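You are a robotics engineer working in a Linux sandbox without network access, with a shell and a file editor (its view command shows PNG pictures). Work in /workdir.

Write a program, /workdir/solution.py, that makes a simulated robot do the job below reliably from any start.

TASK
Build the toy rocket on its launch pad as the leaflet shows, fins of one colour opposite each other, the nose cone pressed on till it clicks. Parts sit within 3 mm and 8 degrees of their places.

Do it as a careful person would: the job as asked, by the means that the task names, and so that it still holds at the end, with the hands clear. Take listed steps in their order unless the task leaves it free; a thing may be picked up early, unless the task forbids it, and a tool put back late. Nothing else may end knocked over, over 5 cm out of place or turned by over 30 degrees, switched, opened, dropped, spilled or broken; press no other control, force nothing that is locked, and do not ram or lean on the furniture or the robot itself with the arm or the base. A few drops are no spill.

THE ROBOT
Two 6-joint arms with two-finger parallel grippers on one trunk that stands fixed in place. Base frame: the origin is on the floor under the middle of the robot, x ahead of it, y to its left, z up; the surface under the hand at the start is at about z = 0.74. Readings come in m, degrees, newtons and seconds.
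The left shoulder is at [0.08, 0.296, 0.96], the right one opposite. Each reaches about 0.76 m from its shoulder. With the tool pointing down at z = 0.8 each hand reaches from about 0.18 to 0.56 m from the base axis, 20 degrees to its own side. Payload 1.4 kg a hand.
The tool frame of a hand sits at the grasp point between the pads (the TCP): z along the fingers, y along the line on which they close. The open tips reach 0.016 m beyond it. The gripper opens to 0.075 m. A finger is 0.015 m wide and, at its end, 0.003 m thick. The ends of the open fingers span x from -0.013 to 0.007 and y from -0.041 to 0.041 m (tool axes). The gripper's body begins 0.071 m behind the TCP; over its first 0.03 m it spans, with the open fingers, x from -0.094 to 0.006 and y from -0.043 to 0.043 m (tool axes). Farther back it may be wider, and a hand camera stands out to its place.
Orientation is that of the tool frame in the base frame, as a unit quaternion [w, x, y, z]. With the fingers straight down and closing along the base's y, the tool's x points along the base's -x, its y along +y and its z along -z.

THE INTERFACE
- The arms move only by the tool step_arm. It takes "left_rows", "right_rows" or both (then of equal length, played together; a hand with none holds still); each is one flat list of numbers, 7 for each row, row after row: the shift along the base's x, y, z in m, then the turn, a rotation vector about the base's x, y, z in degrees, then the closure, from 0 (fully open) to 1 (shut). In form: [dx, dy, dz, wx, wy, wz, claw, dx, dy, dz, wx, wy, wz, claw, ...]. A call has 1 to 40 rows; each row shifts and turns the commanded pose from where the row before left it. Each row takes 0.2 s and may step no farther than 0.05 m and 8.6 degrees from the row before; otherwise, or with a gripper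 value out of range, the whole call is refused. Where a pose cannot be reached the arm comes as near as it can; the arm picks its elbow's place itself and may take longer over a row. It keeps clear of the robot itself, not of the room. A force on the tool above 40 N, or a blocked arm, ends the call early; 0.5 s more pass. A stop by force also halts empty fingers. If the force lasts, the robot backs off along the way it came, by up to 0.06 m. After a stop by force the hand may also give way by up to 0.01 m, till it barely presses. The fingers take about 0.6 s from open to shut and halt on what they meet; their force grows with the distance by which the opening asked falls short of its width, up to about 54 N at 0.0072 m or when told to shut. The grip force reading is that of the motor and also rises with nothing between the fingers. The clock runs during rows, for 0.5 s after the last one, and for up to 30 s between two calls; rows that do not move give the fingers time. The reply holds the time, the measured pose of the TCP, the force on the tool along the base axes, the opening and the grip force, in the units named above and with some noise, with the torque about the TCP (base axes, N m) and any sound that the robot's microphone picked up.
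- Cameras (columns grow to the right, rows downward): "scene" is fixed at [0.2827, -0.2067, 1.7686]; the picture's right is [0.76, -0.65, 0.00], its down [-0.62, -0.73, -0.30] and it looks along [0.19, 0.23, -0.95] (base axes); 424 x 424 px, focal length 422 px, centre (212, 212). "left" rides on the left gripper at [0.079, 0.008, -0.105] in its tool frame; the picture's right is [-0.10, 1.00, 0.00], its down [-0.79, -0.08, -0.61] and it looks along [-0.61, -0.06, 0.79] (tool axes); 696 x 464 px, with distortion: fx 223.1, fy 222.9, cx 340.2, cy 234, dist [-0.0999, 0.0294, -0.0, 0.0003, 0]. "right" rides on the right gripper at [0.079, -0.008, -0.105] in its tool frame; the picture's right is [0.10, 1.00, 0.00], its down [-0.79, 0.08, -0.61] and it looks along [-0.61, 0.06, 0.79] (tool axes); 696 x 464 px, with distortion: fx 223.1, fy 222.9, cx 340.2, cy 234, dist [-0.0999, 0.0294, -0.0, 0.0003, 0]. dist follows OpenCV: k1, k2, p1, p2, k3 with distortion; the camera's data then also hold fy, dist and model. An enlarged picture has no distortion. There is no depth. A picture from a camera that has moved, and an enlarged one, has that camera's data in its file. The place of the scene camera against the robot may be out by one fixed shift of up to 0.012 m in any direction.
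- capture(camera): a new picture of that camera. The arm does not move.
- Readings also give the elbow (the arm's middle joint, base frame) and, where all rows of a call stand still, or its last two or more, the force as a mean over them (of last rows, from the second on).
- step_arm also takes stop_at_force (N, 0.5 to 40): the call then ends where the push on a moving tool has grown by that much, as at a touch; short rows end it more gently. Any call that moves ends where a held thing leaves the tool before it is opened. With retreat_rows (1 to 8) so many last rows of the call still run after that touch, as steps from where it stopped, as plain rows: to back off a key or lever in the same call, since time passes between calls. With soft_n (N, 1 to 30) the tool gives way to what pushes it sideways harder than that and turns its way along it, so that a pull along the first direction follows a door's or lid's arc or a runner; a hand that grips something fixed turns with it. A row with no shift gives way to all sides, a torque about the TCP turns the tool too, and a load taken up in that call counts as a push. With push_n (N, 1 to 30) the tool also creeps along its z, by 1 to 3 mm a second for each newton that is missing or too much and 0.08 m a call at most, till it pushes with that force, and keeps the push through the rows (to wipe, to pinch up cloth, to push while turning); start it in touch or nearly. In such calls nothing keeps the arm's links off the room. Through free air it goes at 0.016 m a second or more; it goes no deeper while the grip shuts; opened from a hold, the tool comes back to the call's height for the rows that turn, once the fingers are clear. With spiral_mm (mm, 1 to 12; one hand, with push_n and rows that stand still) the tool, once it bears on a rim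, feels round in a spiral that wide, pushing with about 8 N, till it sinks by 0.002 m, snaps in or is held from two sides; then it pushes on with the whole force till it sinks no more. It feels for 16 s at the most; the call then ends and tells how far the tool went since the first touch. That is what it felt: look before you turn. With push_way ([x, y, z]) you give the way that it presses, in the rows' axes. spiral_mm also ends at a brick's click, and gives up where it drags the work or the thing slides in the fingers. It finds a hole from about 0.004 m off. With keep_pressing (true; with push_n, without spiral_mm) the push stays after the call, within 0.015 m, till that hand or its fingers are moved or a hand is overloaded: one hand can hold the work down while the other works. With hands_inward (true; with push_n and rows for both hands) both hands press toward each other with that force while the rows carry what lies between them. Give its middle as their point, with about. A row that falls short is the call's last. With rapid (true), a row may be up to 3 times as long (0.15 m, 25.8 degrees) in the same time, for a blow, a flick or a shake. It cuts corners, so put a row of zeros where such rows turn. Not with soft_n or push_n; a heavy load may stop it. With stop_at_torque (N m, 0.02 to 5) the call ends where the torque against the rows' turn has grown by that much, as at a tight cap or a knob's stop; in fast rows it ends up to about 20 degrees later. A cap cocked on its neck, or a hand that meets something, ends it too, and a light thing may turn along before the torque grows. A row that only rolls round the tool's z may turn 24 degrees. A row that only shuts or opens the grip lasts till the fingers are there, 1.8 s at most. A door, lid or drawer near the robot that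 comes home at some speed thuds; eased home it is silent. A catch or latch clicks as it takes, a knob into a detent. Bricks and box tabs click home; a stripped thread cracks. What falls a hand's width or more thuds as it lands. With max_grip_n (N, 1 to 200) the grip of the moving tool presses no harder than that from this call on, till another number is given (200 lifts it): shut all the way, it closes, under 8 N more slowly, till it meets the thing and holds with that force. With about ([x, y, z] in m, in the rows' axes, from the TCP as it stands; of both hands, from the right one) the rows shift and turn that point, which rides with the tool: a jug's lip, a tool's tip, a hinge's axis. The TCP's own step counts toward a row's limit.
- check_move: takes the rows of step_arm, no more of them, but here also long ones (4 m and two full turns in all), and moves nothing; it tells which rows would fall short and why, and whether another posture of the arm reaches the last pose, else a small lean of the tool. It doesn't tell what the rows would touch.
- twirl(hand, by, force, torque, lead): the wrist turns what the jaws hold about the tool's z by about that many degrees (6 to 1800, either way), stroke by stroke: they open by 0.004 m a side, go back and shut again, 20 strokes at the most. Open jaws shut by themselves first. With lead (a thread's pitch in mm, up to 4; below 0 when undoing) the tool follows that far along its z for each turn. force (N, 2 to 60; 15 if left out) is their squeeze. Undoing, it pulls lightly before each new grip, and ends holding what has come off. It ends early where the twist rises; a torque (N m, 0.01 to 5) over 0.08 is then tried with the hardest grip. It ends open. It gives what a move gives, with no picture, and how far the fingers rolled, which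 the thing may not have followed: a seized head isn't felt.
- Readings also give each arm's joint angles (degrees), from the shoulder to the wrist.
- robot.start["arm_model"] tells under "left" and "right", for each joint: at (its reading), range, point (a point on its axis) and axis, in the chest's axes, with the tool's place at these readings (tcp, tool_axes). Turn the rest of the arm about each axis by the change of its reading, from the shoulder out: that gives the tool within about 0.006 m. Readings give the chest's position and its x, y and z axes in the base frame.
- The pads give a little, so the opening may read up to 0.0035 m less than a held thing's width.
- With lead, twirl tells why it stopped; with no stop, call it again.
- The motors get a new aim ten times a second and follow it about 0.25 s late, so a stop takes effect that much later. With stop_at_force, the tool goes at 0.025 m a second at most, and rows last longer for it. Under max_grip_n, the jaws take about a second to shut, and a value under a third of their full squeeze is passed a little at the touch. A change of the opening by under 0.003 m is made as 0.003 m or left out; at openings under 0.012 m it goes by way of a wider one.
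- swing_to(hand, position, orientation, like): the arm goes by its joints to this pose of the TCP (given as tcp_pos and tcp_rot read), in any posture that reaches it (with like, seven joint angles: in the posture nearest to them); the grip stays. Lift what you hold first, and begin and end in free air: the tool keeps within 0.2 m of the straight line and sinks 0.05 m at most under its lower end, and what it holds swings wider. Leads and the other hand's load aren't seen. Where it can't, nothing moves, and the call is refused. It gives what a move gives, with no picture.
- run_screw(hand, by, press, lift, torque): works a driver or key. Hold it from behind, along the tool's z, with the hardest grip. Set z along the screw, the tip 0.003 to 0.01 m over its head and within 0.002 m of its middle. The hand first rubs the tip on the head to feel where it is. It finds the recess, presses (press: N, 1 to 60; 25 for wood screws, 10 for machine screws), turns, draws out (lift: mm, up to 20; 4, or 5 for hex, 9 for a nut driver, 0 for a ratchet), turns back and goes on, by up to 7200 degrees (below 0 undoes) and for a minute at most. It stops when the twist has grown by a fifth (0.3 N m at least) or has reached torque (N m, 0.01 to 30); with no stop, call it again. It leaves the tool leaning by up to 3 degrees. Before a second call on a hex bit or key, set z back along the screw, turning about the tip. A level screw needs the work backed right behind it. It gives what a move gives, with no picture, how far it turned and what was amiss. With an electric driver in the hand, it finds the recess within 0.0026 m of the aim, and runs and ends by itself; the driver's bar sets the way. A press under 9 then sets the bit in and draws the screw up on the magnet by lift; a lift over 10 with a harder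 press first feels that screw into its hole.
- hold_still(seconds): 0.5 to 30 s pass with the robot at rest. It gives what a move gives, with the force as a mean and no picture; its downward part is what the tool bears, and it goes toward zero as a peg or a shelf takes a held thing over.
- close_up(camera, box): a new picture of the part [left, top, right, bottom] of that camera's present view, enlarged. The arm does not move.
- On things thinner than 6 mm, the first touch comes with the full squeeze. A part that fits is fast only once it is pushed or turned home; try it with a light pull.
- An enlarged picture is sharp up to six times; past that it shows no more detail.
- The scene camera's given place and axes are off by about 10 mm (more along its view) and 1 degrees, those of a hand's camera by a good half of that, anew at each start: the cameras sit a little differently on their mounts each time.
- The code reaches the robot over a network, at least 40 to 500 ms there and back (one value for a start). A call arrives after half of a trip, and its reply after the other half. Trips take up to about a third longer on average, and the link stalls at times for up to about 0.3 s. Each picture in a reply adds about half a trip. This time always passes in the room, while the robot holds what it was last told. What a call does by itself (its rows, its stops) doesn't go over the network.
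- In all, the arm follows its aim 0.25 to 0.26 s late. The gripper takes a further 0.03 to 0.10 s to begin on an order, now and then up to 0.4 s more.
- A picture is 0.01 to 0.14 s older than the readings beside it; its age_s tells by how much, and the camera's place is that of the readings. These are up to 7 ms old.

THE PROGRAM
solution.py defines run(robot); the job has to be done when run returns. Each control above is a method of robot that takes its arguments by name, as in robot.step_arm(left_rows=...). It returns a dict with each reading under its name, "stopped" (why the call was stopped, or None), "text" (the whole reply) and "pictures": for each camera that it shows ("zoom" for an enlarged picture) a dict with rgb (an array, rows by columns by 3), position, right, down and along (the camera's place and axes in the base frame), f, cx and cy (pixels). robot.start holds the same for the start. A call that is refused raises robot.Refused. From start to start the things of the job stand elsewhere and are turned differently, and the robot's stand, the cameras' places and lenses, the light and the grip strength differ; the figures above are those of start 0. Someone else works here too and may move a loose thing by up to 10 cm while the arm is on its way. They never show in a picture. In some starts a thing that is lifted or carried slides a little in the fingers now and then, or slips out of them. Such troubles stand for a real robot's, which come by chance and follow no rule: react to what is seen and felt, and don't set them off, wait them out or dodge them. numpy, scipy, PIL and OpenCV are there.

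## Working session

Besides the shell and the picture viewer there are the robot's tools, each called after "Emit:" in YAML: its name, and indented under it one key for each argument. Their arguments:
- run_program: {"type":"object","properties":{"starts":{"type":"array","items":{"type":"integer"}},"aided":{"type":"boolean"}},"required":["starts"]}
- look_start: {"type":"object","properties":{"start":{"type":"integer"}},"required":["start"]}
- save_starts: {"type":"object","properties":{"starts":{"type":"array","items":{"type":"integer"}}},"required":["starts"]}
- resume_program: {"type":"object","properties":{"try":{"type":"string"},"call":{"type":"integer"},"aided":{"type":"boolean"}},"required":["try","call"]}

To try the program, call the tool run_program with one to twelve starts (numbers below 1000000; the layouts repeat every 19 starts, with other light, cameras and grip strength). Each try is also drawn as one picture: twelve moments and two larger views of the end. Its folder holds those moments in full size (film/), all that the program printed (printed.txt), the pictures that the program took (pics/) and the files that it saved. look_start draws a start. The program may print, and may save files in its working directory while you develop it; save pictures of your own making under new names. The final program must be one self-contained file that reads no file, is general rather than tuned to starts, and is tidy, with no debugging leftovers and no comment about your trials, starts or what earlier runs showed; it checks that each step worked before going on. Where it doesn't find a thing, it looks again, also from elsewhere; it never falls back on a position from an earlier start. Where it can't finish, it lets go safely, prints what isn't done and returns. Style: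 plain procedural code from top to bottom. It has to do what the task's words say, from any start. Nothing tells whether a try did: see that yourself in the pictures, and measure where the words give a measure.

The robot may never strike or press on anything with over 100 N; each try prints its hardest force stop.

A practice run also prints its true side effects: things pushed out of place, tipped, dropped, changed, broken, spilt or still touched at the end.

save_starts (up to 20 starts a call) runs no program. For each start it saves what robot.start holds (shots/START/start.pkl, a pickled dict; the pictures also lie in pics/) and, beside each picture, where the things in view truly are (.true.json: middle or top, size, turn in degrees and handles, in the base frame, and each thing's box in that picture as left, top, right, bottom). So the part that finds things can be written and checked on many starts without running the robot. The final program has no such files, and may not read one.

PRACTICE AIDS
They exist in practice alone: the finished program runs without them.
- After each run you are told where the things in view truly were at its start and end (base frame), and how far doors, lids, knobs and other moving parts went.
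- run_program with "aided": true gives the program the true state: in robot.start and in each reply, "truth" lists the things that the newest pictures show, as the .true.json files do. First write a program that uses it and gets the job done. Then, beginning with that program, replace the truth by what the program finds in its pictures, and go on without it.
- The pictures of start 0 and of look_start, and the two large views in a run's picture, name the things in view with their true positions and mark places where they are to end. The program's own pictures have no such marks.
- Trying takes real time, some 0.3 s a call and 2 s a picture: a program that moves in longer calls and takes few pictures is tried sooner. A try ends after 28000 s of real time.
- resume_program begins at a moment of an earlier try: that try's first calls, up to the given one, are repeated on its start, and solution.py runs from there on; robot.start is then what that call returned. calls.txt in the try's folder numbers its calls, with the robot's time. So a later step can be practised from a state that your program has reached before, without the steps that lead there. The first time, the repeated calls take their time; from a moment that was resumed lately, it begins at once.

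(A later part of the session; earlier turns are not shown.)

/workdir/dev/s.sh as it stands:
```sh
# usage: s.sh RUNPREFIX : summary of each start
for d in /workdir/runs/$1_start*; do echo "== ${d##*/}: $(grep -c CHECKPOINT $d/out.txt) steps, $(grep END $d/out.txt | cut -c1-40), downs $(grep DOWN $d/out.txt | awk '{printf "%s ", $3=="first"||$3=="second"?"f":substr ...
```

```bash
cd /workdir/dev; N=7 sh s.sh 021; for s in 3 15 9; do echo == $s; grep -B14 -m1 "hub won't turn" ../runs/021_start$s/out.txt | grep "turn hub\|quarters\|width\|sight hub" | sed 's/  */ /g' | cut -c1-130; done
```

```text
== 021_start1: 10 steps, [455|146] END 952 121, downs f f f f t c 
[360|119] TROUBLE the left arm was stopped in row 9 (left hand): the held thing left the tool; the commanded pose is now the 
== 021_start13: 8 steps, [346|119] END 825 106, downs f f f f 
[319|106] TROUBLE the tube doesn't sit in the fingers as it did
[322|107] TROUBLE the tube can't be seen in the fingers
[324|108] TROUBLE the tube can't be seen in the fingers
[326|109] TROUBLE the tube can't be seen in the fingers
[328|110] TROUBLE the tube can't be seen in the fingers
[330|111] TROUBLE the tube can't be seen in the fingers
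[332|112] TROUBLE the tube can't be seen in the fingers
== 021_start15: 9 steps, [593|201] END 1.29e+03 203, downs f f f f f t 
[215|83] TROUBLE the hub won't turn
[474|160] TROUBLE the cone is not where it was
[494|167] TROUBLE the cone is not where it was
[515|174] TROUBLE the cone is not where it was
[535|181] TROUBLE the cone is not where it was
[555|188] TROUBLE the cone is not where it was
[573|194] TROUBLE the cone is not where it was
== 021_start16: 10 steps, [501|155] END 1.14e+03 157, downs f f f f f t c 
[113|56] TROUBLE the hub won't go onto the post
[427|138] TROUBLE the cone is not where it was
== 021_start3: 7 steps, [1700|515] END 4.6e+03 797, downs f f f f f f f f f f f f f f f f f f f f f f f f f f f f f f f f f f f f f f f f f f f f f f f f f f f 
[332|98] TROUBLE the hub won't turn
[518|154] TROUBLE the second blue fin won't go onto the hub
[694|209] TROUBLE the second blue fin won't go onto the hub
[925|280] TROUBLE the second blue fin won't go onto the hub
[1140|349] TROUBLE the second blue fin won't go onto the hub
[1400|428] TROUBLE the second blue fin won't go onto the hub
[1687|515] TROUBLE the second blue fin won't go onto the hub
== 021_start9: 9 steps, [1211|370] END 2.53e+03 351, downs f f f f f f f f f f f f f f f f f f f f f f f f f t 
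[72|41] TROUBLE the hub is not where it was
[216|79] TROUBLE the hub won't turn
[361|128] TROUBLE the second yellow fin won't go onto the hub
[505|177] TROUBLE the second yellow fin won't go onto the hub
[925|289] TROUBLE the cone can't be brought to its place
[1018|316] TROUBLE the cone can't be brought to its place
[1106|341] TROUBLE the cone can't be brought to its place
== 3
[306|93] sight hub left [0.85] [-1.4 -2.2 1.1 -0.7 1. 0.1]
[309|94] sight hub left [0.87] [-0.356 -0.483 -0.841 -0.857 0.526 -0.121]
[313|94] width 27.8 of 28.8 16.9
[318|95] sight hub left [0.874] [ 0. 2.8 -1. 0.4 -1.2 0. ]
[318|95] quarters [0.75 0.35 0.768 0.364]
[318|95] turn hub 3 left -180
[322|96] sight hub left [0.856] [-1.3 -1.5 0.5 -1.1 1.4 0. ]
[324|97] sight hub left [0.845] [ 0.363 -0.433 -0.784 -0.233 0.111 0.077]
[327|97] width 27.8 of 28.8 16.2
[332|98] sight hub left [0.861] [ 0.7 2.5 -1. 0.6 -1.2 -0. ]
[332|98] quarters [0.644 0.347 0.782 0.343]
== 15
[186|78] sight hub right [0.748 0.413 0.465 0.464 0.46 0.481] [ 0.332 0.629 -0.784 0.207 0.376 -0.205]
[189|79] sight hub right [0.747 0.443 0.48 0.448 0.486 0.542] [ 0.675 0.246 0.314 -0.028 -0.114 0.017]
[192|79] width 27.8 of 28.8 15.9
[197|80] sight hub right [0.746 0.403 0.483 0.434 0.487 0.46 ] [0.8 1.2 1.5 1. 0.6 1.1]
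[197|80] quarters [0.527 0.49 0.415 0.838]
[197|80] turn hub 0.992 right 89.3
[200|81] sight hub right [0.838] [ 0.402 -0.338 0.319 -0.273 -0.422 -0.037]
[202|82] sight hub right [0.867] [-0.104 -0.365 -0.962 -0.125 0.002 0.101]
[210|82] width 27.9 of 28.8 16.1
[215|83] sight hub right [0.876] [ 0.8 1. 1.2 0.9 0.3 -1.1]
[215|83] quarters [0.862 0.573 0.48 0.496]
== 9
[191|74] sight hub left [0.891] [ 0.709 0.184 0.053 0.645 -0.223 0.253]
[193|75] sight hub left [0.893] [ 0.3 -0.2 -1.5 -0.6 0.6 -0.1]
[196|75] width 28 of 28.8 16.5
[201|76] sight hub left [0.873] [ 0.2 2. -1.1 0.9 -1.3 -0.5]
[201|76] quarters [0.772 0.512 0.808 0.517]
[201|76] turn hub 3 left -180
[205|77] sight hub left [0.908] [ 0.2 -1.3 0.8 -0.9 1.1 0.3]
[207|78] sight hub left [0.899] [-0.425 0.172 -1.108 -0.235 0.439 0.083]
[211|78] width 28 of 28.8 16.7
[216|79] sight hub left [0.874] [-0. 1.5 0.2 -0.5 0. -0.4]
[216|79] quarters [0.519 0.532 0.861 0.531]
```

```bash
cd /workdir/dev && wc -l p*.py dbg.py && cat p0_base.py p1_vision.py
```

```text
  100 p0_base.py
  351 p1_vision.py
  192 p2_arm.py
  136 p3_room.py
  300 p4_look.py
  109 p5_survey.py
  351 p6_grip.py
  131 p7_fit.py
  312 p8_job.py
   12 plot.py
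   72 dbg.py
 2066 total
from functools import lru_cache

import cv2
import numpy as np
from scipy.spatial import ConvexHull
from scipy.spatial.distance import cdist
from scipy.spatial.transform import Rotation

MM = 0.001
DEG = np.pi / 180
UP = np.array([0.0, 0.0, 1.0])
BOARD = 0.749  # about the height of the project board; the calibration refines it
GOOD = 0.5  # the share of a shape's edges that a picture must show


# ---------------------------------------------------------------- poses

def unit(v):
    v = np.asarray(v, float)
    return v / np.maximum(np.linalg.norm(v, axis=-1, keepdims=True), 1e-12)


def size(v):
    return float(np.linalg.norm(v))


def turn(vector):
    """Rotation matrix of a rotation vector."""
    return cv2.Rodrigues(np.array(vector, float))[0]


def turn_vector(R):
    return Rotation.from_matrix(R).as_rotvec()


def rx(degrees):
    return turn([degrees * DEG, 0, 0])


def ry(degrees):
    return turn([0, degrees * DEG, 0])


def rz(degrees):
    return turn([0, 0, degrees * DEG])


def turn_onto(a, b):
    """The shortest rotation that takes direction a to direction b."""
    a, b = unit(a), unit(b)
    axis = np.cross(a, b)
    return turn(unit(axis) * np.arctan2(size(axis), a @ b))


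def squared_up(M):
    u, _, v = np.linalg.svd(M)
    return u @ v


def pose(R=np.eye(3), p=(0, 0, 0)):
    T = np.eye(4)
    T[:3, :3], T[:3, 3] = R, p
    return T


def inv(T):
    return pose(T[:3, :3].T, -T[:3, :3].T @ T[:3, 3])


def apply(T, points):
    return np.asarray(points, float) @ T[:3, :3].T + T[:3, 3]


def shifted(T, shift):
    return pose(T[:3, :3], T[:3, 3] + shift)


def turned(T, R, centre):
    return pose(R, centre - R @ centre) @ T


def gap(T, goal):
    """Shift and rotation vector that take pose T to the goal."""
    return np.r_[goal[:3, 3] - T[:3, 3], turn_vector(goal[:3, :3] @ T[:3, :3].T)]


def heading(v):
    return np.arctan2(v[1], v[0]) / DEG


def tilt(T):
    return np.arccos(np.clip(T[2, 2], -1, 1)) / DEG


def wrapped(angle, period=360):
    return (angle + period / 2) % period - period / 2


def ramp(x, lo, hi):
    return np.clip((x - lo) / (hi - lo), 0, 1)
from p0_base import *


# ---------------------------------------------------------------- shapes of the parts (mm)
# A shape is a set of convex solids and of points along its edges. An edge point holds its place,
# its direction, the paint that borders it and the side on which that paint lies.

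def new_shape(paint, folds, rests, wobble=0.6, **more):
    """folds: how many turns about its axis look alike (0: all); rests: the slants it can rest at."""
    yaws = [np.arange(0, 360 / folds if folds else 1, 22.5) if abs(slant[2, 2]) > 0.9 else np.arange(0, 360, 15) for slant in rests]
    return dict(dict(paint=paint, sign=paint, folds=folds, round=folds == 0, rests=list(zip(rests, yaws)), wobble=wobble,
                     stands=True, solids=[], corners=[], limbs=[], edges=[], cargo=[]), **more)


def add_solid(shape, corners):
    corners = np.asarray(corners, float) * MM
    hull = ConvexHull(corners)
    shape["solids"].append(np.unique(np.round(hull.equations, 7), axis=0))
    shape["corners"].append(corners[hull.vertices])


def add_line(shape, a, b, spacing=1.6):
    a, b = np.array(a, float), np.array(b, float)
    count = max(2, round(size(b - a) / spacing + 0.013))
    for s in np.arange(1, count + 1) / (count + 1):
        shape["edges"].append(((a + s * (b - a)) * MM, unit(b - a), shape["paint"], np.zeros(3)))


def add_circle(shape, r, z, paint=None, side=(0, 0), count=64):
    for a in np.arange(count) * 2 * np.pi / count:
        c, s = np.cos(a), np.sin(a)
        shape["edges"].append((np.array([r * c, r * s, z]) * MM, np.array([-s, c, 0]),
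                               paint or shape["paint"], np.array([side[0] * c, side[0] * s, side[1]])))


def add_turned(shape, profile):
    """A convex solid of revolution from (radius, height) pairs."""
    a = np.arange(20) * np.pi / 10
    add_solid(shape, np.vstack([np.c_[r * np.cos(a), r * np.sin(a), z + 0 * a] for r, z in profile]))
    for (r0, z0), (r1, z1) in zip(profile, profile[1:]):
        count = max(1, round((z1 - z0) / 1.6 + 0.013))
        for s in (np.arange(count) + 0.5) / count:
            shape["limbs"].append([(r0 + s * (r1 - r0)) * MM, (z0 + s * (z1 - z0)) * MM, (r1 - r0) / (z1 - z0)])


def block(xs, ys, zs):
    return np.array([[x, y, z] for x in xs for y in ys for z in zs], float)


def finished(shape):
    shape["points"], shape["ways"], shape["paints"], shape["sides"] = map(np.array, zip(*shape["edges"]))
    corners = np.vstack(shape["corners"])
    shape["middle"] = (corners.min(0) + corners.max(0)) / 2
    shape["reach"] = np.linalg.norm(corners - shape["middle"], axis=1).max()
    shape.setdefault("mark", shape["middle"])
    shape["skin"] = corners[ConvexHull(corners).vertices]
    return shape


def hub_shape(rf=24.1, zf=3.53, rb=16.13, zs=49.7, rs=14.46, ri=9.8, ro=21.93, wi=4.41, wo=6.27, rl=19.77, wg=2.43, rk=16.1, H=65.45):
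    shape = new_shape("orange", 4, [ry(0), ry(90) @ rz(45), ry(90), ry(180)])
    for r, lo, hi in ((rf, 0, zf), (rb, zf, zs), (rs, zs, H)):
        add_turned(shape, [(r, lo), (r, hi)])
    for r, z in ((rf - .1, 0.1), (rf - .1, zf - .1), (rs - .1, H - .1), (ri, H)):
        add_circle(shape, r, z)
    for quarter in range(4):
        R = rz(90 * quarter)
        add_solid(shape, block((12, rk), (-wi, wi), (zf, zs)) @ R.T)
        for s in (-1, 1):
            add_solid(shape, block((13, ro), (s * wi, s * wo), (zf, zs)) @ R.T)
            add_solid(shape, block((rl, ro), (s * wg, s * wo), (zf, zs)) @ R.T)
            rail = [(15, wo), (ro, wo), (ro, wg), (rl, wg), (rl, wi), (rk, wi), (rk, 0)]
            for (x0, y0), (x1, y1) in zip(rail, rail[1:]):
                add_line(shape, R @ [x0, s * y0, zs], R @ [x1, s * y1, zs])
            for x, y in rail[1:3]:
                add_line(shape, R @ [x, s * y, zf], R @ [x, s * y, zs], 2.2)
    return finished(shape)


@lru_cache(maxsize=None)
def fin_shape(paint, L=44, H=45, h1=16, l1=14, t=2, th=3, w=4):
    shape = new_shape(paint, 1, [rx(0), rx(90), rx(-90)], 2, stands=False, fin=True)
    blade = [(th, 0), (L, 0), (L, h1), (l1, H), (th, H)]
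    add_solid(shape, [[x, y, z] for x, z in blade + [(1, 0), (1, H)] for y in (-t, t)])
    add_solid(shape, block((0, th), (-w, w), (0, H)))
    for s in (-1, 1):
        for (x0, z0), (x1, z1) in zip(blade, blade[1:]):
            add_line(shape, [x0, s * t, z0], [x1, s * t, z1], 1)
        for x in (0, th):
            add_line(shape, [x, s * w, 0], [x, s * w, H], 1)
        for z in (0, H):
            add_line(shape, [0, s * w, z], [th, s * w, z], 0.8)
            add_line(shape, [th, s * t, z], [th, s * w, z], 0.8)
    for x, half, z in [(0, w, 0), (0, w, H)] + [(x, t, z) for x, z in blade[1:4]]:
        add_line(shape, [x, -half, z], [x, half, z], 0.8)
    return finished(shape)


def pad_shape(R=55.7, z1=8.05, z2=14.2, r2=48.7, rp=8.9, z3=81.85, rt=7.0, ra=41.75, rb=45.9, H=85.05):
    shape = new_shape("", 0, [rx(0)], 0.4, sign="yellow", mark=UP * z2 * MM)
    add_turned(shape, [(R, 0), (R, z1), (r2, z2)])
    add_turned(shape, [(rp, z2), (rp, z3), (rt, H)])
    for r, z in ((R, 0), (R, z1), (rt, H), (rp, z3)):
        add_circle(shape, r, z, count=int(20 + r))
    add_circle(shape, ra, z2 + 0.2, "yellow", (1, 0), 90)
    add_circle(shape, rb, z2 + 0.2, "yellow", (-1, 0), 90)
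    return finished(shape)


def tube_shape(r=21.55, ri=14.98, a=62.2, b=64.95, c=69.2, d=82.95, H=94.0):
    shape = new_shape("", 0, [ry(0), ry(90), ry(180)], sign="red", mark=UP * (c + d) / 2 * MM)
    add_turned(shape, [(r, 0), (r, H)])
    for z in (0, H):
        add_circle(shape, r, z)
        add_circle(shape, ri, z)
    for paint, lo, hi in (("blue", a, b), ("red", c, d)):
        add_circle(shape, r + 0.1, lo, paint, (0, 1))
        add_circle(shape, r + 0.1, hi, paint, (0, -1))
    shape["bands"] = [("red", c * MM, d * MM)]
    return finished(shape)


def cone_shape(rs=14.5, rc=13.0, zc=1.5, zs=11.9, r=21.1, H=66.3, r1=21.15, r2=20.35, r3=18.45, r4=15.85, r5=13.0, r6=9.45, r7=5.3, r8=2.1):
    shape = new_shape("red", 0, [ry(0), ry(103)], 2)
    add_turned(shape, [(rc, 0), (rs, zc), (rs, zs)])
    add_turned(shape, [(r, zs), (r1, 22), (r2, 32), (r3, 41), (r4, 49), (r5, 55), (r6, 60), (r7, 63.5), (r8, H - 0.5)])
    for radius, z in ((rc, 0), (r, zs)):
        add_circle(shape, radius, z)
    return finished(shape)


@lru_cache(maxsize=None)
def fingers_shape(opening, x0=5.3, a0=-5.9, a1=-19.4, a2=-26.9, a3=-41.5, t0=2.8, t1=5.5, t2=7.6, t3=17.6, z1=0.8, z2=-11.5, z3=-35.3):
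    shape = new_shape("dark", 1, [])
    levels = [(16, a0, t0), (z1, a1, t1), (z2, a2, t2), (z3, a3, t3), (-52, -90, 34)]
    for s in (-1, 1):
        rings = [[(x0, s * w, z), (x0, s * (w + t), z), (x, s * (w + t), z), (x, s * w, z)]
                 for z, x, t in levels for w in [opening / MM / 2]]
        for level, (near, far) in enumerate(zip(rings, rings[1:])):
            add_solid(shape, near + far)
            for corner in (1, 3) if level < 3 else ():
                add_line(shape, near[corner], far[corner], 0.8 + 0.5 * level)
        add_line(shape, rings[0][0], rings[0][1], 0.25)
        add_line(shape, rings[0][0], rings[0][3], 0.8)
    return finished(shape)


def holder_shape(a=70, b=28, t=4, x0=-11.5, x1=11.5, y0=2.3, y1=7.3, H=14):
    shape = new_shape("tan", 1, [rx(0)], 0.8, mark=UP * t * MM)
    boxes = [((-b, b), (-a, a), (0, t))]
    boxes += [((x0, x1), (y + s * y0, y + s * y1), (t, H)) for y in (-54, -18, 18, 54) for s in (-1, 1)]
    for xs, ys, zs in boxes:
        add_solid(shape, block(xs, ys, zs))
        for z in zs[zs[0] > 0:]:
            for x in xs:
                add_line(shape, [x, ys[0], z], [x, ys[1], z], 2.5)
            for y in ys:
                add_line(shape, [xs[0], y, z], [xs[1], y, z], 2.5)
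    return finished(shape)


# ---------------------------------------------------------------- seeing a shape in a picture

PAINTS = {"orange": (6, 10, 25, 31, 0.38, 0.55), "red": (-22, -14, 7, 11, 0.38, 0.55),
          "yellow": (31, 37, 64, 74, 0.42, 0.58), "tan": (15, 21, 35, 41, 0.24, 0.34),
          "blue": (-175, -160, -115, -95, 0.22, 0.40), "green": (58, 75, 170, 185, 0.10, 0.20)}


def paint_share(rgb, paint):
    """From 0 to 1: how surely each pixel shows this paint."""
    if " or " in paint:
        return np.maximum(*(paint_share(rgb, one) for one in paint.split(" or ")))
    hue, sat, val = np.moveaxis(cv2.cvtColor(rgb.astype(np.float32), cv2.COLOR_RGB2HSV), -1, 0)
    if paint == "dark":
        return ramp(val, 100, 55) * ramp(sat, 0.6, 0.45)
    h0, h1, h2, h3, s0, s1 = PAINTS[paint]
    hue = (h1 + h2) / 2 + wrapped(hue - (h1 + h2) / 2)
    return ramp(hue, h0, h1) * ramp(hue, h3, h2) * ramp(sat, s0, s1) * ramp(sat * val, 6, 14)


def project(view, points):
    q = apply(inv(view["T"]), points)
    return q[..., :2] / np.maximum(q[..., 2:], 0.005) * view["f"] + view["c"]


def ray(view, uv):
    return view["T"][:3, :3] @ unit(np.r_[(np.asarray(uv) - view["c"]) / view["f"], 1])


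def blocked(solids, eye, points, far=1.0, slack=8e-5):
    """Which of the rays from the eye to the points (or beyond) run into one of the solids."""
    hit = np.zeros(len(points), bool)
    for planes in solids:
        rate = (points - eye) @ planes[:, :3].T
        at = -(planes[:, :3] @ eye + planes[:, 3] + slack) / np.where(np.abs(rate) < 1e-12, 1e-12, rate)
        hit |= np.where(rate < 0, at, 0).max(1).clip(0) < np.where(rate >= 0, at, far).min(1).clip(None, far)
    return hit


def outline(shape, eye):
    """The shape's edge points, with those of its curved sides as seen from the eye."""
    points, ways, paints, sides = (shape[k] for k in ("points", "ways", "paints", "sides"))
    if shape["limbs"]:
        r, z, slope = np.array(shape["limbs"] * 2).T
        cos = (r + slope * (eye[2] - z)) / max(size(eye[:2]), 1e-6)
        a = heading(eye) * DEG + np.arccos(np.clip(cos, -1, 1)) * np.repeat([-1, 1], len(r) // 2)
        r = r * (np.abs(cos) < 1)
        colour = np.full(len(r), shape["paint"], "U8")
        for paint, lo, hi in shape.get("bands", ()):
            colour[(z > lo) & (z < hi)] = paint
        points = np.vstack([points, np.c_[r * np.cos(a), r * np.sin(a), z]])
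        ways = np.vstack([ways, unit(np.c_[slope * np.cos(a), slope * np.sin(a), np.ones(len(r))])])
        paints, sides = np.r_[paints, colour], np.vstack([sides, np.zeros((len(r), 3))])
    return points, ways, paints, sides


def own_edges(view, shape, T, hiders):
    """The edge points that this view can see, each with the way out of its paint."""
    eye = apply(inv(T), view["T"][:3, 3])
    points, ways, paints, sides = outline(shape, eye)
    out = np.cross(ways, unit(points - eye))
    keep = ~blocked(shape["solids"], eye, points) & (np.linalg.norm(out, axis=1) > 0.2)
    for other, place in hiders:
        keep &= ~blocked(other["solids"], apply(inv(place), view["T"][:3, 3]), apply(inv(place) @ T, points))
    points, ways, paints, sides, out = points[keep], ways[keep], paints[keep], sides[keep], unit(out[keep])
    ahead, behind = (blocked(shape["solids"], eye, points + s * out, 9, 0) for s in (7e-4, -7e-4))
    facing = np.sum(out * sides, axis=1)
    rim = (ahead != behind) & ~sides.any(axis=1)
    out[np.where(rim, ahead, facing > 0)] *= -1
    paints = np.where(rim | (np.abs(facing) > 0.15), paints, "")
    return dict(points=points, out=out, paints=paints, rim=rim)


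def seen_edges(view, shape, T, hiders=()):
    """The seen edges of the shape together with those of its cargo (shapes, and their poses on it)."""
    parts, sets = [(shape, np.eye(4)), *shape["cargo"]], []
    for k, (part, place) in enumerate(parts):
        edges = own_edges(view, part, T @ place, [*hiders, *((other, T @ at) for other, at in parts[:k] + parts[k + 1:])])
        sets.append(dict(edges, points=apply(place, edges["points"]), out=edges["out"] @ place[:3, :3].T))
    return {key: np.concatenate([edges[key] for edges in sets]) for key in sets[0]}


def in_picture(view, edges, T):
    """Pixel places of the edge points, and the pixel directions out of their paint."""
    uv = project(view, apply(T, edges["points"]))
    return uv, unit(project(view, apply(T, edges["points"] + 1e-4 * edges["out"])) - uv)


def find_edges(view, edges, T, span, lenient):
    """Looks across each edge for the real one: its offset in pixels and how sure it is.
    A lenient look also takes edges that lack the right paint."""
    uv, out = in_picture(view, edges, T)
    steps = np.arange(-span - 3, span + 4)
    strips = 0
    for along in (-1.5, 0, 1.5):
        grid = (uv[:, None] + out[:, None] * steps[:, None] + along * out[:, None, ::-1] * [-1, 1]).astype(np.float32)
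        strips = strips + cv2.remap(view["rgb"], grid[..., 0], grid[..., 1], cv2.INTER_LINEAR,
                                    borderMode=cv2.BORDER_REPLICATE) / 3
    slope = np.linalg.norm(strips[:, 2:] - strips[:, :-2], axis=2)[:, 1:-1]
    middle = slope[:, 1:-1]
    contrast = middle / (strips[:, 3:-3].mean(2) + 25)
    sure = (middle >= slope[:, 2:]) * (middle > slope[:, :-2]) * np.sqrt(ramp(contrast, 0.04, 0.3))
    for paint in set(edges["paints"]) - {""}:
        rows = edges["paints"] == paint
        share = paint_share(strips[rows], paint)
        sure[rows] *= ramp(np.maximum(share[:, :-6], share[:, 1:-5]) - share[:, 6:], 0.05, 0.5).clip(0.6 * lenient)
    best = (sure * np.exp(-(steps[3:-3] / (span + 1)) ** 2)).argmax(1)
    rows = np.arange(len(best))
    a, b, c = slope[rows, best], slope[rows, best + 1], slope[rows, best + 2]
    offset = best - span + np.clip(0.5 * (a - c) / np.minimum(a - 2 * b + c, -1e-6), -0.5, 0.5)
    inside = np.all((uv > 3) & (uv < np.array(view["rgb"].shape[1::-1]) - 4), axis=1)
    return offset, sure[rows, best] * inside, out


def fit(views, shape, start, spread, spans=(14, 10, 7, 5, 4, 3, 3), hiders=(), lenient=False):
    """Moves the shape from its start pose till its edges lie on those in the views. The spread
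    (metres, degrees) says how far off that pose may be. Gives the pose and the share
    of the edges that were found."""
    T = start
    trust = np.diag(np.repeat([1 / spread[0], 1 / (spread[1] * DEG)], 3)) ** 2
    for round_, span in enumerate(spans):
        if round_ in (0, len(spans) // 2, len(spans) - 1):
            sets = [seen_edges(view, shape, T, hiders) for view in views]
        centre = apply(T, shape["middle"])
        rates, offsets, weights, counts = [], [], [], []
        for view, edges in zip(views, sets):
            if not len(edges["points"]):
                continue
            offset, sure, out = find_edges(view, edges, T, span, lenient)
            points = apply(T, edges["points"])
            q = apply(inv(view["T"]), points)
            rate = np.c_[out, -np.sum(out * q[:, :2], axis=1) / q[:, 2]] * view["f"] / q[:, 2:] @ view["T"][:3, :3].T
            count = np.where(edges["paints"] != "", 1, np.where(edges["rim"], 0.7, 0.3))
            rates.append(np.c_[rate, np.cross(points - centre, rate)])
            offsets.append(offset)
            weights.append(sure * count ** (3 if span > 7 else 1))
            counts.append(count)
        if not rates:
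            return T, 0.0
        J, offset, weight, count = map(np.concatenate, (rates, offsets, weights, counts))
        pull = np.r_[apply(start, shape["middle"]) - centre, gap(T, start)[3:]]
        x = np.zeros(6)
        for _ in range(5):
            w = weight / (1 + ((offset - J @ x) / (0.35 * span)) ** 2) ** 2 / (0.6 * span) ** 2
            x = np.linalg.solve(J.T @ (J * w[:, None]) + trust, J.T @ (w * offset) + trust @ pull)
        T = shifted(turned(T, turn(x[3:]), centre), x[:3])
    found = np.sum(count * ramp(weight / count, 0.1, 0.5) * ramp(np.abs(offset - J @ x), 2, 1))
    return T, found / count.sum()


def slide_over(view, shape, T, limit, hiders=()):
    """Slides the shape across the view, by up to the limit (m), to where its paints match best."""
    edges = seen_edges(view, shape, T, hiders)
    if not np.any(edges["paints"] != ""):
        return 0.0, T
    eye, centre = view["T"][:3, 3], apply(T, shape["middle"])
    n = int(np.clip(limit * view["f"] / apply(inv(view["T"]), centre)[2] / 4, 2, 70))
    uv, out = in_picture(view, edges, T)
    total = np.zeros((2 * n + 1, 2 * n + 1), np.float32)
    for paint in set(edges["paints"]) - {""}:
        if paint not in view["maps"]:
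            small = cv2.resize(paint_share(view["rgb"], paint), None, fx=0.25, fy=0.25, interpolation=cv2.INTER_AREA)
            view["maps"][paint] = cv2.copyMakeBorder(cv2.GaussianBlur(small, (0, 0), 1), *[200] * 4, cv2.BORDER_CONSTANT)
        share, rows = view["maps"][paint], edges["paints"] == paint
        sides = [np.round((uv[rows] - 1.5) / 4 + s * out[rows]).astype(int) + 200 - n for s in (-1.3, 1.8)]
        for (u0, v0), (u1, v1) in zip(*np.clip(sides, 0, np.array(share.shape[::-1]) - 2 * n - 1)):
            total += (share[v0:v0 + 2 * n + 1, u0:u0 + 2 * n + 1] - share[v1:v1 + 2 * n + 1, u1:u1 + 2 * n + 1]).clip(0)
    v, u = np.mgrid[-n:n + 1, -n:n + 1]
    total *= (1 - 0.25 * (u * u + v * v) / n ** 2) / np.sum(edges["paints"] != "")
    best = total.argmax()
    way = ray(view, project(view, centre) + 4 * np.array([u.flat[best], v.flat[best]]))
    return float(total.flat[best]), shifted(T, eye + way * size(centre - eye) - centre)


def locate(view, shape, guesses, limit, spread, hiders=(), keep=3):
    """The best fit of the shape near any of the guessed poses."""
    eye, slid = view["T"][:3, 3], []
    for T in guesses:
        way = unit(apply(T, shape["middle"]) - eye)
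        depths = (0,) if limit < 0.012 else (-0.5 * limit, 0, 0.5 * limit)
        slid.append(sorted((slide_over(view, shape, shifted(T, way * d), limit, hiders) for d in depths),
                           key=lambda s: -s[0]))
    starts = [T for _, T in sorted((s for group in slid for s in group[:2]), key=lambda s: -s[0])[:keep]]
    return max((fit([view], shape, T, spread, hiders=hiders) for T in starts), key=lambda f: f[1])


def refit(view, shape, T, spread, hiders, spans=(14, 10, 7, 5, 4, 3, 3)):
    """Fits once more. Edges that lack their paint, as in gloss or shadow, count half in the score."""
    T, strict = fit([view], shape, T, spread, spans, hiders)
    T, lenient = fit([view], shape, T, spread, (3, 3), hiders, lenient=True)
    return T, (strict + lenient) / 2
```

```bash
cd /workdir/dev && cat p2_arm.py p3_room.py
```

```text
from p1_vision import *


# ---------------------------------------------------------------- the arms

JOINTS = [0, 1, 3, 4, 5, 6]
STIFFNESS = np.array([80, 80, 80, 10, 10, 10.0])  # N m per radian
SLACK = np.array([0.45, 1.05, 1.0, 1.0, 0.65, 0.6]) * DEG  # how far friction makes a joint trail its aim
BACKLASH = np.array([0.12, 0.04, 0.03, 0.04, 0.07, 0.03]) * DEG  # how far its reading runs ahead of it


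class Trouble(Exception):
    """A step did not work."""


def hand_turn(yaw, lean):
    """The tool pointing down, then leaning its tips towards the heading yaw."""
    return rz(yaw) @ ry(-lean) @ np.diag([-1.0, 1.0, -1.0])


def read_pose(reply, side):
    w, x, y, z = reply[side + "_tcp_rot"]
    return pose(Rotation.from_quat([x, y, z, w]).as_matrix(), reply[side + "_tcp_pos"])


def camera_pose(picture):
    return pose(squared_up(np.c_[picture["right"], picture["down"], picture["along"]]), picture["position"])


def new_arm(robot, side):
    start = robot.start
    chest = pose(squared_up(np.array(start["chest axes"]).T), start["chest position"])
    model = start["arm_model"][side]
    at, limits, points, axes = (np.array([model[key][j] for j in JOINTS], float) for key in ("at", "range", "point", "axis"))
    told_mount = inv(read_pose(start, side)) @ camera_pose(start["pictures"][side])
    arm = dict(robot=robot, side=side, at=at * DEG, limits=limits * DEG, points=apply(chest, points),
               axes=unit(axes @ chest[:3, :3].T), tool=chest @ pose(squared_up(np.array(model["tool_axes"]).T), model["tcp"]),
               lens=start["pictures"][side], told_mount=told_mount, mount=told_mount, mount_score=0.4, errors=np.zeros(12),
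               claw=0.0, holds=None, lift=0.0, slack=np.array([-SLACK, SLACK]))
    arm["q"] = arm["aim"] = read_joints(arm, start)
    take_reading(arm, start)
    return arm


def chain(arm, q):
    """The tool's pose at these joint angles, its rates of motion, and the joints' places."""
    T, points, axes = np.eye(4), np.zeros((6, 3)), np.zeros((6, 3))
    for j, (point, axis) in enumerate(zip(arm["points"], arm["axes"])):
        points[j], axes[j] = T[:3, :3] @ point + T[:3, 3], T[:3, :3] @ axis
        R = turn(axis * (q[j] - arm["at"][j]))
        T = T @ pose(R, point - R @ point)
    T = T @ arm["tool"]
    return T, np.vstack([np.cross(axes, T[:3, 3] - points).T, axes.T]), points


def solve_chain(arm, goal, q):
    """Joint angles near q that reach the goal, or None."""
    weight = np.array([1, 1, 1, 0.2, 0.2, 0.2])
    for _ in range(25):
        T, J, _ = chain(arm, q)
        miss, J = gap(T, goal) * weight, J * weight[:, None]
        if size(miss) < 2e-6:
            return q
        step = np.linalg.solve(J.T @ J + 1e-5 * np.eye(6), J.T @ miss)
        q = q + step * min(1, 0.5 / np.abs(step).max())
    return None


def tool_pose(arm, q=None):
    """Where the tool truly is at these joint readings."""
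    return chain(arm, (arm["q"] if q is None else q) + arm["errors"][:6])[0]


def joints_for(arm, goal, near=None):
    """The joint readings that truly put the tool at the goal, or None."""
    q = solve_chain(arm, goal, (arm["q"] if near is None else near) + arm["errors"][:6])
    return None if q is None else q - arm["errors"][:6]


def joint_room(arm, q):
    """Degrees to the nearest joint limit, or to the stretched or folded elbow."""
    joints = chain(arm, q)[2]
    bend = np.arccos(unit(joints[2] - joints[1]) @ unit(joints[3] - joints[2])) / DEG
    return min(np.min(q - arm["limits"][:, 0]) / DEG, np.min(arm["limits"][:, 1] - q) / DEG, bend - 25, 160 - q[2] / DEG)


def read_joints(arm, reply):
    """The joint readings, made finer with the tool's pose."""
    q = np.array(reply[arm["side"] + "_joint angles"])[JOINTS] * DEG
    T, J, _ = chain(arm, q)
    weight = np.repeat([1 / 5e-5, 1 / 7e-4], 3)
    J, miss = J * weight[:, None], gap(T, read_pose(reply, arm["side"])) * weight
    return q + np.linalg.solve(J.T @ J + np.eye(6) / 6e-4 ** 2, J.T @ miss)


def past_backlash(arm, read):
    """Where the joints are, given what their motors read."""
    lead = arm["aim"] - read - arm["slack"].mean(0)
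    return np.where(np.abs(lead) > SLACK / 2, read - np.sign(lead) * BACKLASH, np.clip(arm["q"], read - BACKLASH, read + BACKLASH))


def take_reading(arm, reply):
    arm["q"] = past_backlash(arm, read_joints(arm, reply))
    arm["width"], arm["reply"] = reply[arm["side"] + "_gripper_width"], reply


def play(arm, aims, **options):
    """Commands these joint angles, one row each."""
    rows, last = [], chain(arm, arm["aim"])[0]
    for aim in aims:
        T = chain(arm, aim)[0]
        step = gap(last, T) / [1, 1, 1, DEG, DEG, DEG]
        count = int(max(size(step[:3]) / 0.049, size(step[3:]) / 8.5)) + 1
        rows += [[*(step / count), arm["claw"]]] * count
        last = T
    arm["aim"] = aims[-1]
    for first in range(0, len(rows), 40):
        flat = [float(x) for row in rows[first:first + 40] for x in row]
        reply = arm["robot"].step_arm(**{arm["side"] + "_rows": flat}, **options)
        take_reading(arm, reply)
        if reply["stopped"] or "out of reach" in reply["text"]:
            arm["aim"], arm["slack"] = read_joints(arm, reply), np.array([-SLACK, SLACK])
            raise Trouble("the %s arm was %s" % (arm["side"], reply["stopped"] or "at the end of its reach"))


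def pushing(arm, q, force, point=None):
    """How far the joints have to be aimed ahead to press with this force at the point."""
    T, J, _ = chain(arm, q + arm["errors"][:6])
    lever = np.zeros(3) if point is None else point - T[:3, 3]
    return J.T @ np.r_[force, np.cross(lever, force)] / STIFFNESS


def follow(arm, path, rest=1, free=True):
    """Takes the joints along the path. Each is aimed ahead by the slack that its friction needs;
    where the way is free, what is left over at the end teaches the slack."""
    aims, last, lead, run = [], arm["q"], arm["slack"].mean(0), np.zeros(6)
    for q in path:
        step = np.where(np.abs(q - last) > 0.06 * DEG, q - last, 0)
        lead = np.select([step > 0, step < 0], arm["slack"][::-1], lead)
        run = np.where(run * step < 0, 0, run) + step
        last = last + step
        aims.append(last + lead + pushing(arm, last, UP * arm["lift"]))
    play(arm, aims + aims[-1:] * rest)
    if free:
        taught = np.array([run < -0.8 * DEG, run > 0.8 * DEG])
        arm["slack"] += 0.3 * taught * np.clip(last - arm["q"], -1.5 * DEG, 1.5 * DEG)


def eased(count):
    return (1 - np.cos(np.arange(1, count + 1) / count * np.pi)) / 2


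def joint_line(start, end, pace=4):
    return [start + s * (end - start) for s in eased(int(np.abs(end - start).max() / DEG / pace) + 3)]


def tool_line(arm, start, goal, pace=0.012):
    """Joint angles that take the tool straight from those at the start to the goal, or None."""
    T, path = tool_pose(arm, start), [start]
    way, least = gap(T, goal), min(2, joint_room(arm, start) - 0.1)
    for s in eased(int(max(size(way[:3]), 0.2 * size(way[3:])) / pace) + 3):
        path.append(joints_for(arm, pose(turn(s * way[3:]) @ T[:3, :3], T[:3, 3] + s * way[:3]), path[-1]))
        if path[-1] is None or joint_room(arm, path[-1]) < least:
            return None
    return path[1:]


def glide(arm, goal, pace=0.012, free=True):
    path = tool_line(arm, arm["q"], goal, pace)
    if path is None:
        raise Trouble("a place is out of the %s arm's reach" % arm["side"])
    follow(arm, path, free=free)


def settle(arm, goal, within=0.0012, tries=5):
    """Glides to the goal and corrects what the friction leaves."""
    glide(arm, goal)
    for _ in range(tries):
        if size(gap(tool_pose(arm), goal)[:3]) < within:
            break
        q = joints_for(arm, goal)
        follow(arm, [np.where(np.abs(q - arm["q"]) > 0.15 * DEG, q, arm["q"])], free=False)


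def set_jaws(arm, opening, force=30):
    arm["claw"] = float(np.clip(1 - opening / 0.075, 0, 1))
    play(arm, [arm["aim"]] * (7 if opening == 0 else 3), max_grip_n=force)


def relax(arm):
    """Takes all strain off the joints."""
    play(arm, [arm["q"] + arm["slack"].mean(0) + pushing(arm, arm["q"], UP * arm["lift"])])
from p2_arm import *


# ---------------------------------------------------------------- keeping clear

@lru_cache(maxsize=None)
def hand_balls(opening):
    """Balls (x, y, z, radius) in the tool's axes that cover the hand."""
    levels = np.array([(16, -6, 3), (1, -19, 5.5), (-12, -27, 8), (-35, -42, 18), (-50, -90, 32), (-72, -92, 34)], float)
    balls = [(79, 0, -105, 26), (40, 0, -125, 16), (-44, 0, -110, 42), (-44, 0, -150, 40), (-85, 0, -190, 36)]
    balls += [(x, y, -88, 16) for x in (-80, -44, -8) for y in (-45, 0, 45)]
    for z in (16, 9, 1, -6, -12, -20, -28, -35, -43, -50, -61, -72):
        back, thick = (np.interp(-z, -levels[:, 0], levels[:, k]) for k in (1, 2))
        balls += [(x, s * (opening / MM / 2 + t), z, 0) for s in (-1, 1) for t in (0, thick)
                  for x in np.linspace(5.5, back, 2 + int(-back / 15))]
    return np.array(balls) * MM


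def arm_balls(arm, q, opening):
    T, _, joints = chain(arm, q + arm["errors"][:6])
    hand = hand_balls(round(opening, 3))
    links = [joints[j] + s * (joints[j + 1] - joints[j]) for j in (2, 3) for s in (0.25, 0.5, 0.75, 1)]
    return np.vstack([np.c_[apply(T, hand[:, :3]), hand[:, 3]], np.c_[links, np.full(8, 0.045)]])


def deck_room(balls):
    """The room between the balls and the deck that the arms stand on."""
    return np.min(np.maximum(balls[:, 0] - 0.155, balls[:, 2] - 0.9) - balls[:, 3])


def body_room(arm, q, opening):
    """The room between the hand and the robot's body. The robot goes by its readings for that."""
    balls = arm_balls(arm, q - arm["errors"][:6], opening)[:-8]
    return min(deck_room(balls), np.min(np.linalg.norm(balls[:, :3] - chain(arm, q)[2][1], axis=1) - balls[:, 3]) - 0.055)


def distance_to(thing, balls):
    """About how far the nearest of the balls is from the thing."""
    shape, points = thing["shape"], apply(inv(thing["T"]), balls[:, :3])
    rough = np.linalg.norm(points - shape["middle"], axis=1) - shape["reach"] - balls[:, 3]
    near = rough < 0.04
    if not near.any():
        return rough.min()
    return min(((points[near] @ planes[:, :3].T + planes[:, 3]).max(1) - balls[near, 3]).min() for planes in shape["solids"])


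def holding(room, name):
    """The arm that holds the named thing, if any."""
    return next((arm for arm in room["arms"] if arm["holds"] == name), None)


def loose_things(room, but=()):
    return [thing for name, thing in room["things"].items() if thing["T"] is not None and name not in but and not holding(room, name)]


def rocket_parts(room):
    """The pad and all that is mounted on it."""
    return ["pad"] + [name for name, thing in room["things"].items() if thing["on"] and thing["on"][0] != "holder"]


def other_arm(room, arm):
    return next(other for other in room["arms"] if other is not arm)


def clearance(room, arm, q, opening=None, load=None, but=(), floor=None, alone=False):
    """The least room round the arm, and round its load (shape, pose in the tool), at these joint angles.
    Room over the floor counts double, as its height is well known."""
    opening = arm["width"] if opening is None else opening
    balls = arm_balls(arm, q, opening)
    least = min(body_room(arm, q, opening), 2 * (np.min(balls[:, 2] - balls[:, 3]) - (room["floor"] if floor is None else floor)))
    if load is not None:
        skin = apply(tool_pose(arm, q) @ load[1], load[0]["skin"])
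        balls = np.vstack([balls, np.c_[skin, np.zeros(len(skin))]])
    x, _, z, r = balls.T
    leaflet = room["far"] + 0.25 * (z - room["floor"]) - x - r
    if not alone:
        other = other_arm(room, arm)
        theirs = arm_balls(other, other["q"], other["width"])[::-1]
        theirs = theirs[(theirs[:, 3] > 0) | (np.arange(len(theirs)) % 4 == 0)]
        least = min(least, np.min(cdist(balls[:, :3], theirs[:, :3]) - r[:, None] - theirs[:, 3]) - 0.012)
    return min(least, deck_room(balls), leaflet.min(), *(distance_to(thing, balls) for thing in loose_things(room, but)))


def posture(arm, goal):
    """The joint readings for this tool pose in the arm's usual posture, or None."""
    way = goal[:3, 3] - arm["points"][0]
    if size(apply(goal, [-0.044, 0, -0.19]) - arm["points"][1]) > 0.62:
        return None
    guess = np.array([heading(way) * arm["axes"][0, 2], 20, 90, 45, 90, 0]) * DEG
    ahead = chain(arm, guess)[0]
    twist = (turn_onto(ahead[:3, 2], goal[:3, 2]) @ ahead[:3, :3]).T @ goal[:3, :3]
    guess[5] = heading(twist[:, 0]) * DEG * np.sign(chain(arm, guess)[1][3:, 5] @ ahead[:3, 2])
    q = joints_for(arm, goal, guess)
    return q if q is not None and joint_room(arm, q) > 3 and body_room(arm, q, 0.03) > 0 else None


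def load_of(room, arm):
    return (room["things"][arm["holds"]]["shape"], arm["grip"]) if arm["holds"] else None


def travel(room, arm, goal):
    """Goes to the goal by the joints, over whatever stands in the way."""
    end = posture(arm, goal)
    if end is None:
        raise Trouble("a place is out of the %s arm's reach" % arm["side"])
    load, here, routes = load_of(room, arm), tool_pose(arm), []
    enough = min(0.02, 0.8 * min(clearance(room, arm, q, load=load) for q in (arm["q"], end)))
    for height in (0, 0.88, 0.92, 0.96, 1.0, None):
        if height is None:
            stops = [posture(arm, T) for T in (shifted(here, [0, 0, 0.04]), home_pose(arm), shifted(goal, [0, 0, 0.04]))]
        else:
            stops = [posture(arm, shifted(T, UP * (height - T[2, 3]))) for T in (here, goal) if T[2, 3] < height - 0.01]
        stops = [arm["q"]] + [q for q in stops if q is not None] + [end]
        path = [q for a, b in zip(stops, stops[1:]) for q in joint_line(a, b)]
        routes.append((min(clearance(room, arm, q, load=load) for q in path), path))
        if routes[-1][0] >= enough:
            break
    note("travel", arm["side"], goal[:3, 3], "routes", np.array([r[0] for r in routes]) * 1e3, enough * 1e3)  # DEV
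    follow(arm, max(routes, key=lambda route: route[0])[1])


def side_of(arm):
    return np.sign(arm["points"][0, 1])


def home_pose(arm):
    return pose(hand_turn(0, 25), [0.29, 0.36 * side_of(arm), 1.02])


def go_home(room, arm):
    if size(gap(tool_pose(arm), home_pose(arm))[:3]) > 0.03:
        travel(room, arm, home_pose(arm))


def bearing(arm, point):
    return heading(point - arm["points"][0])
```

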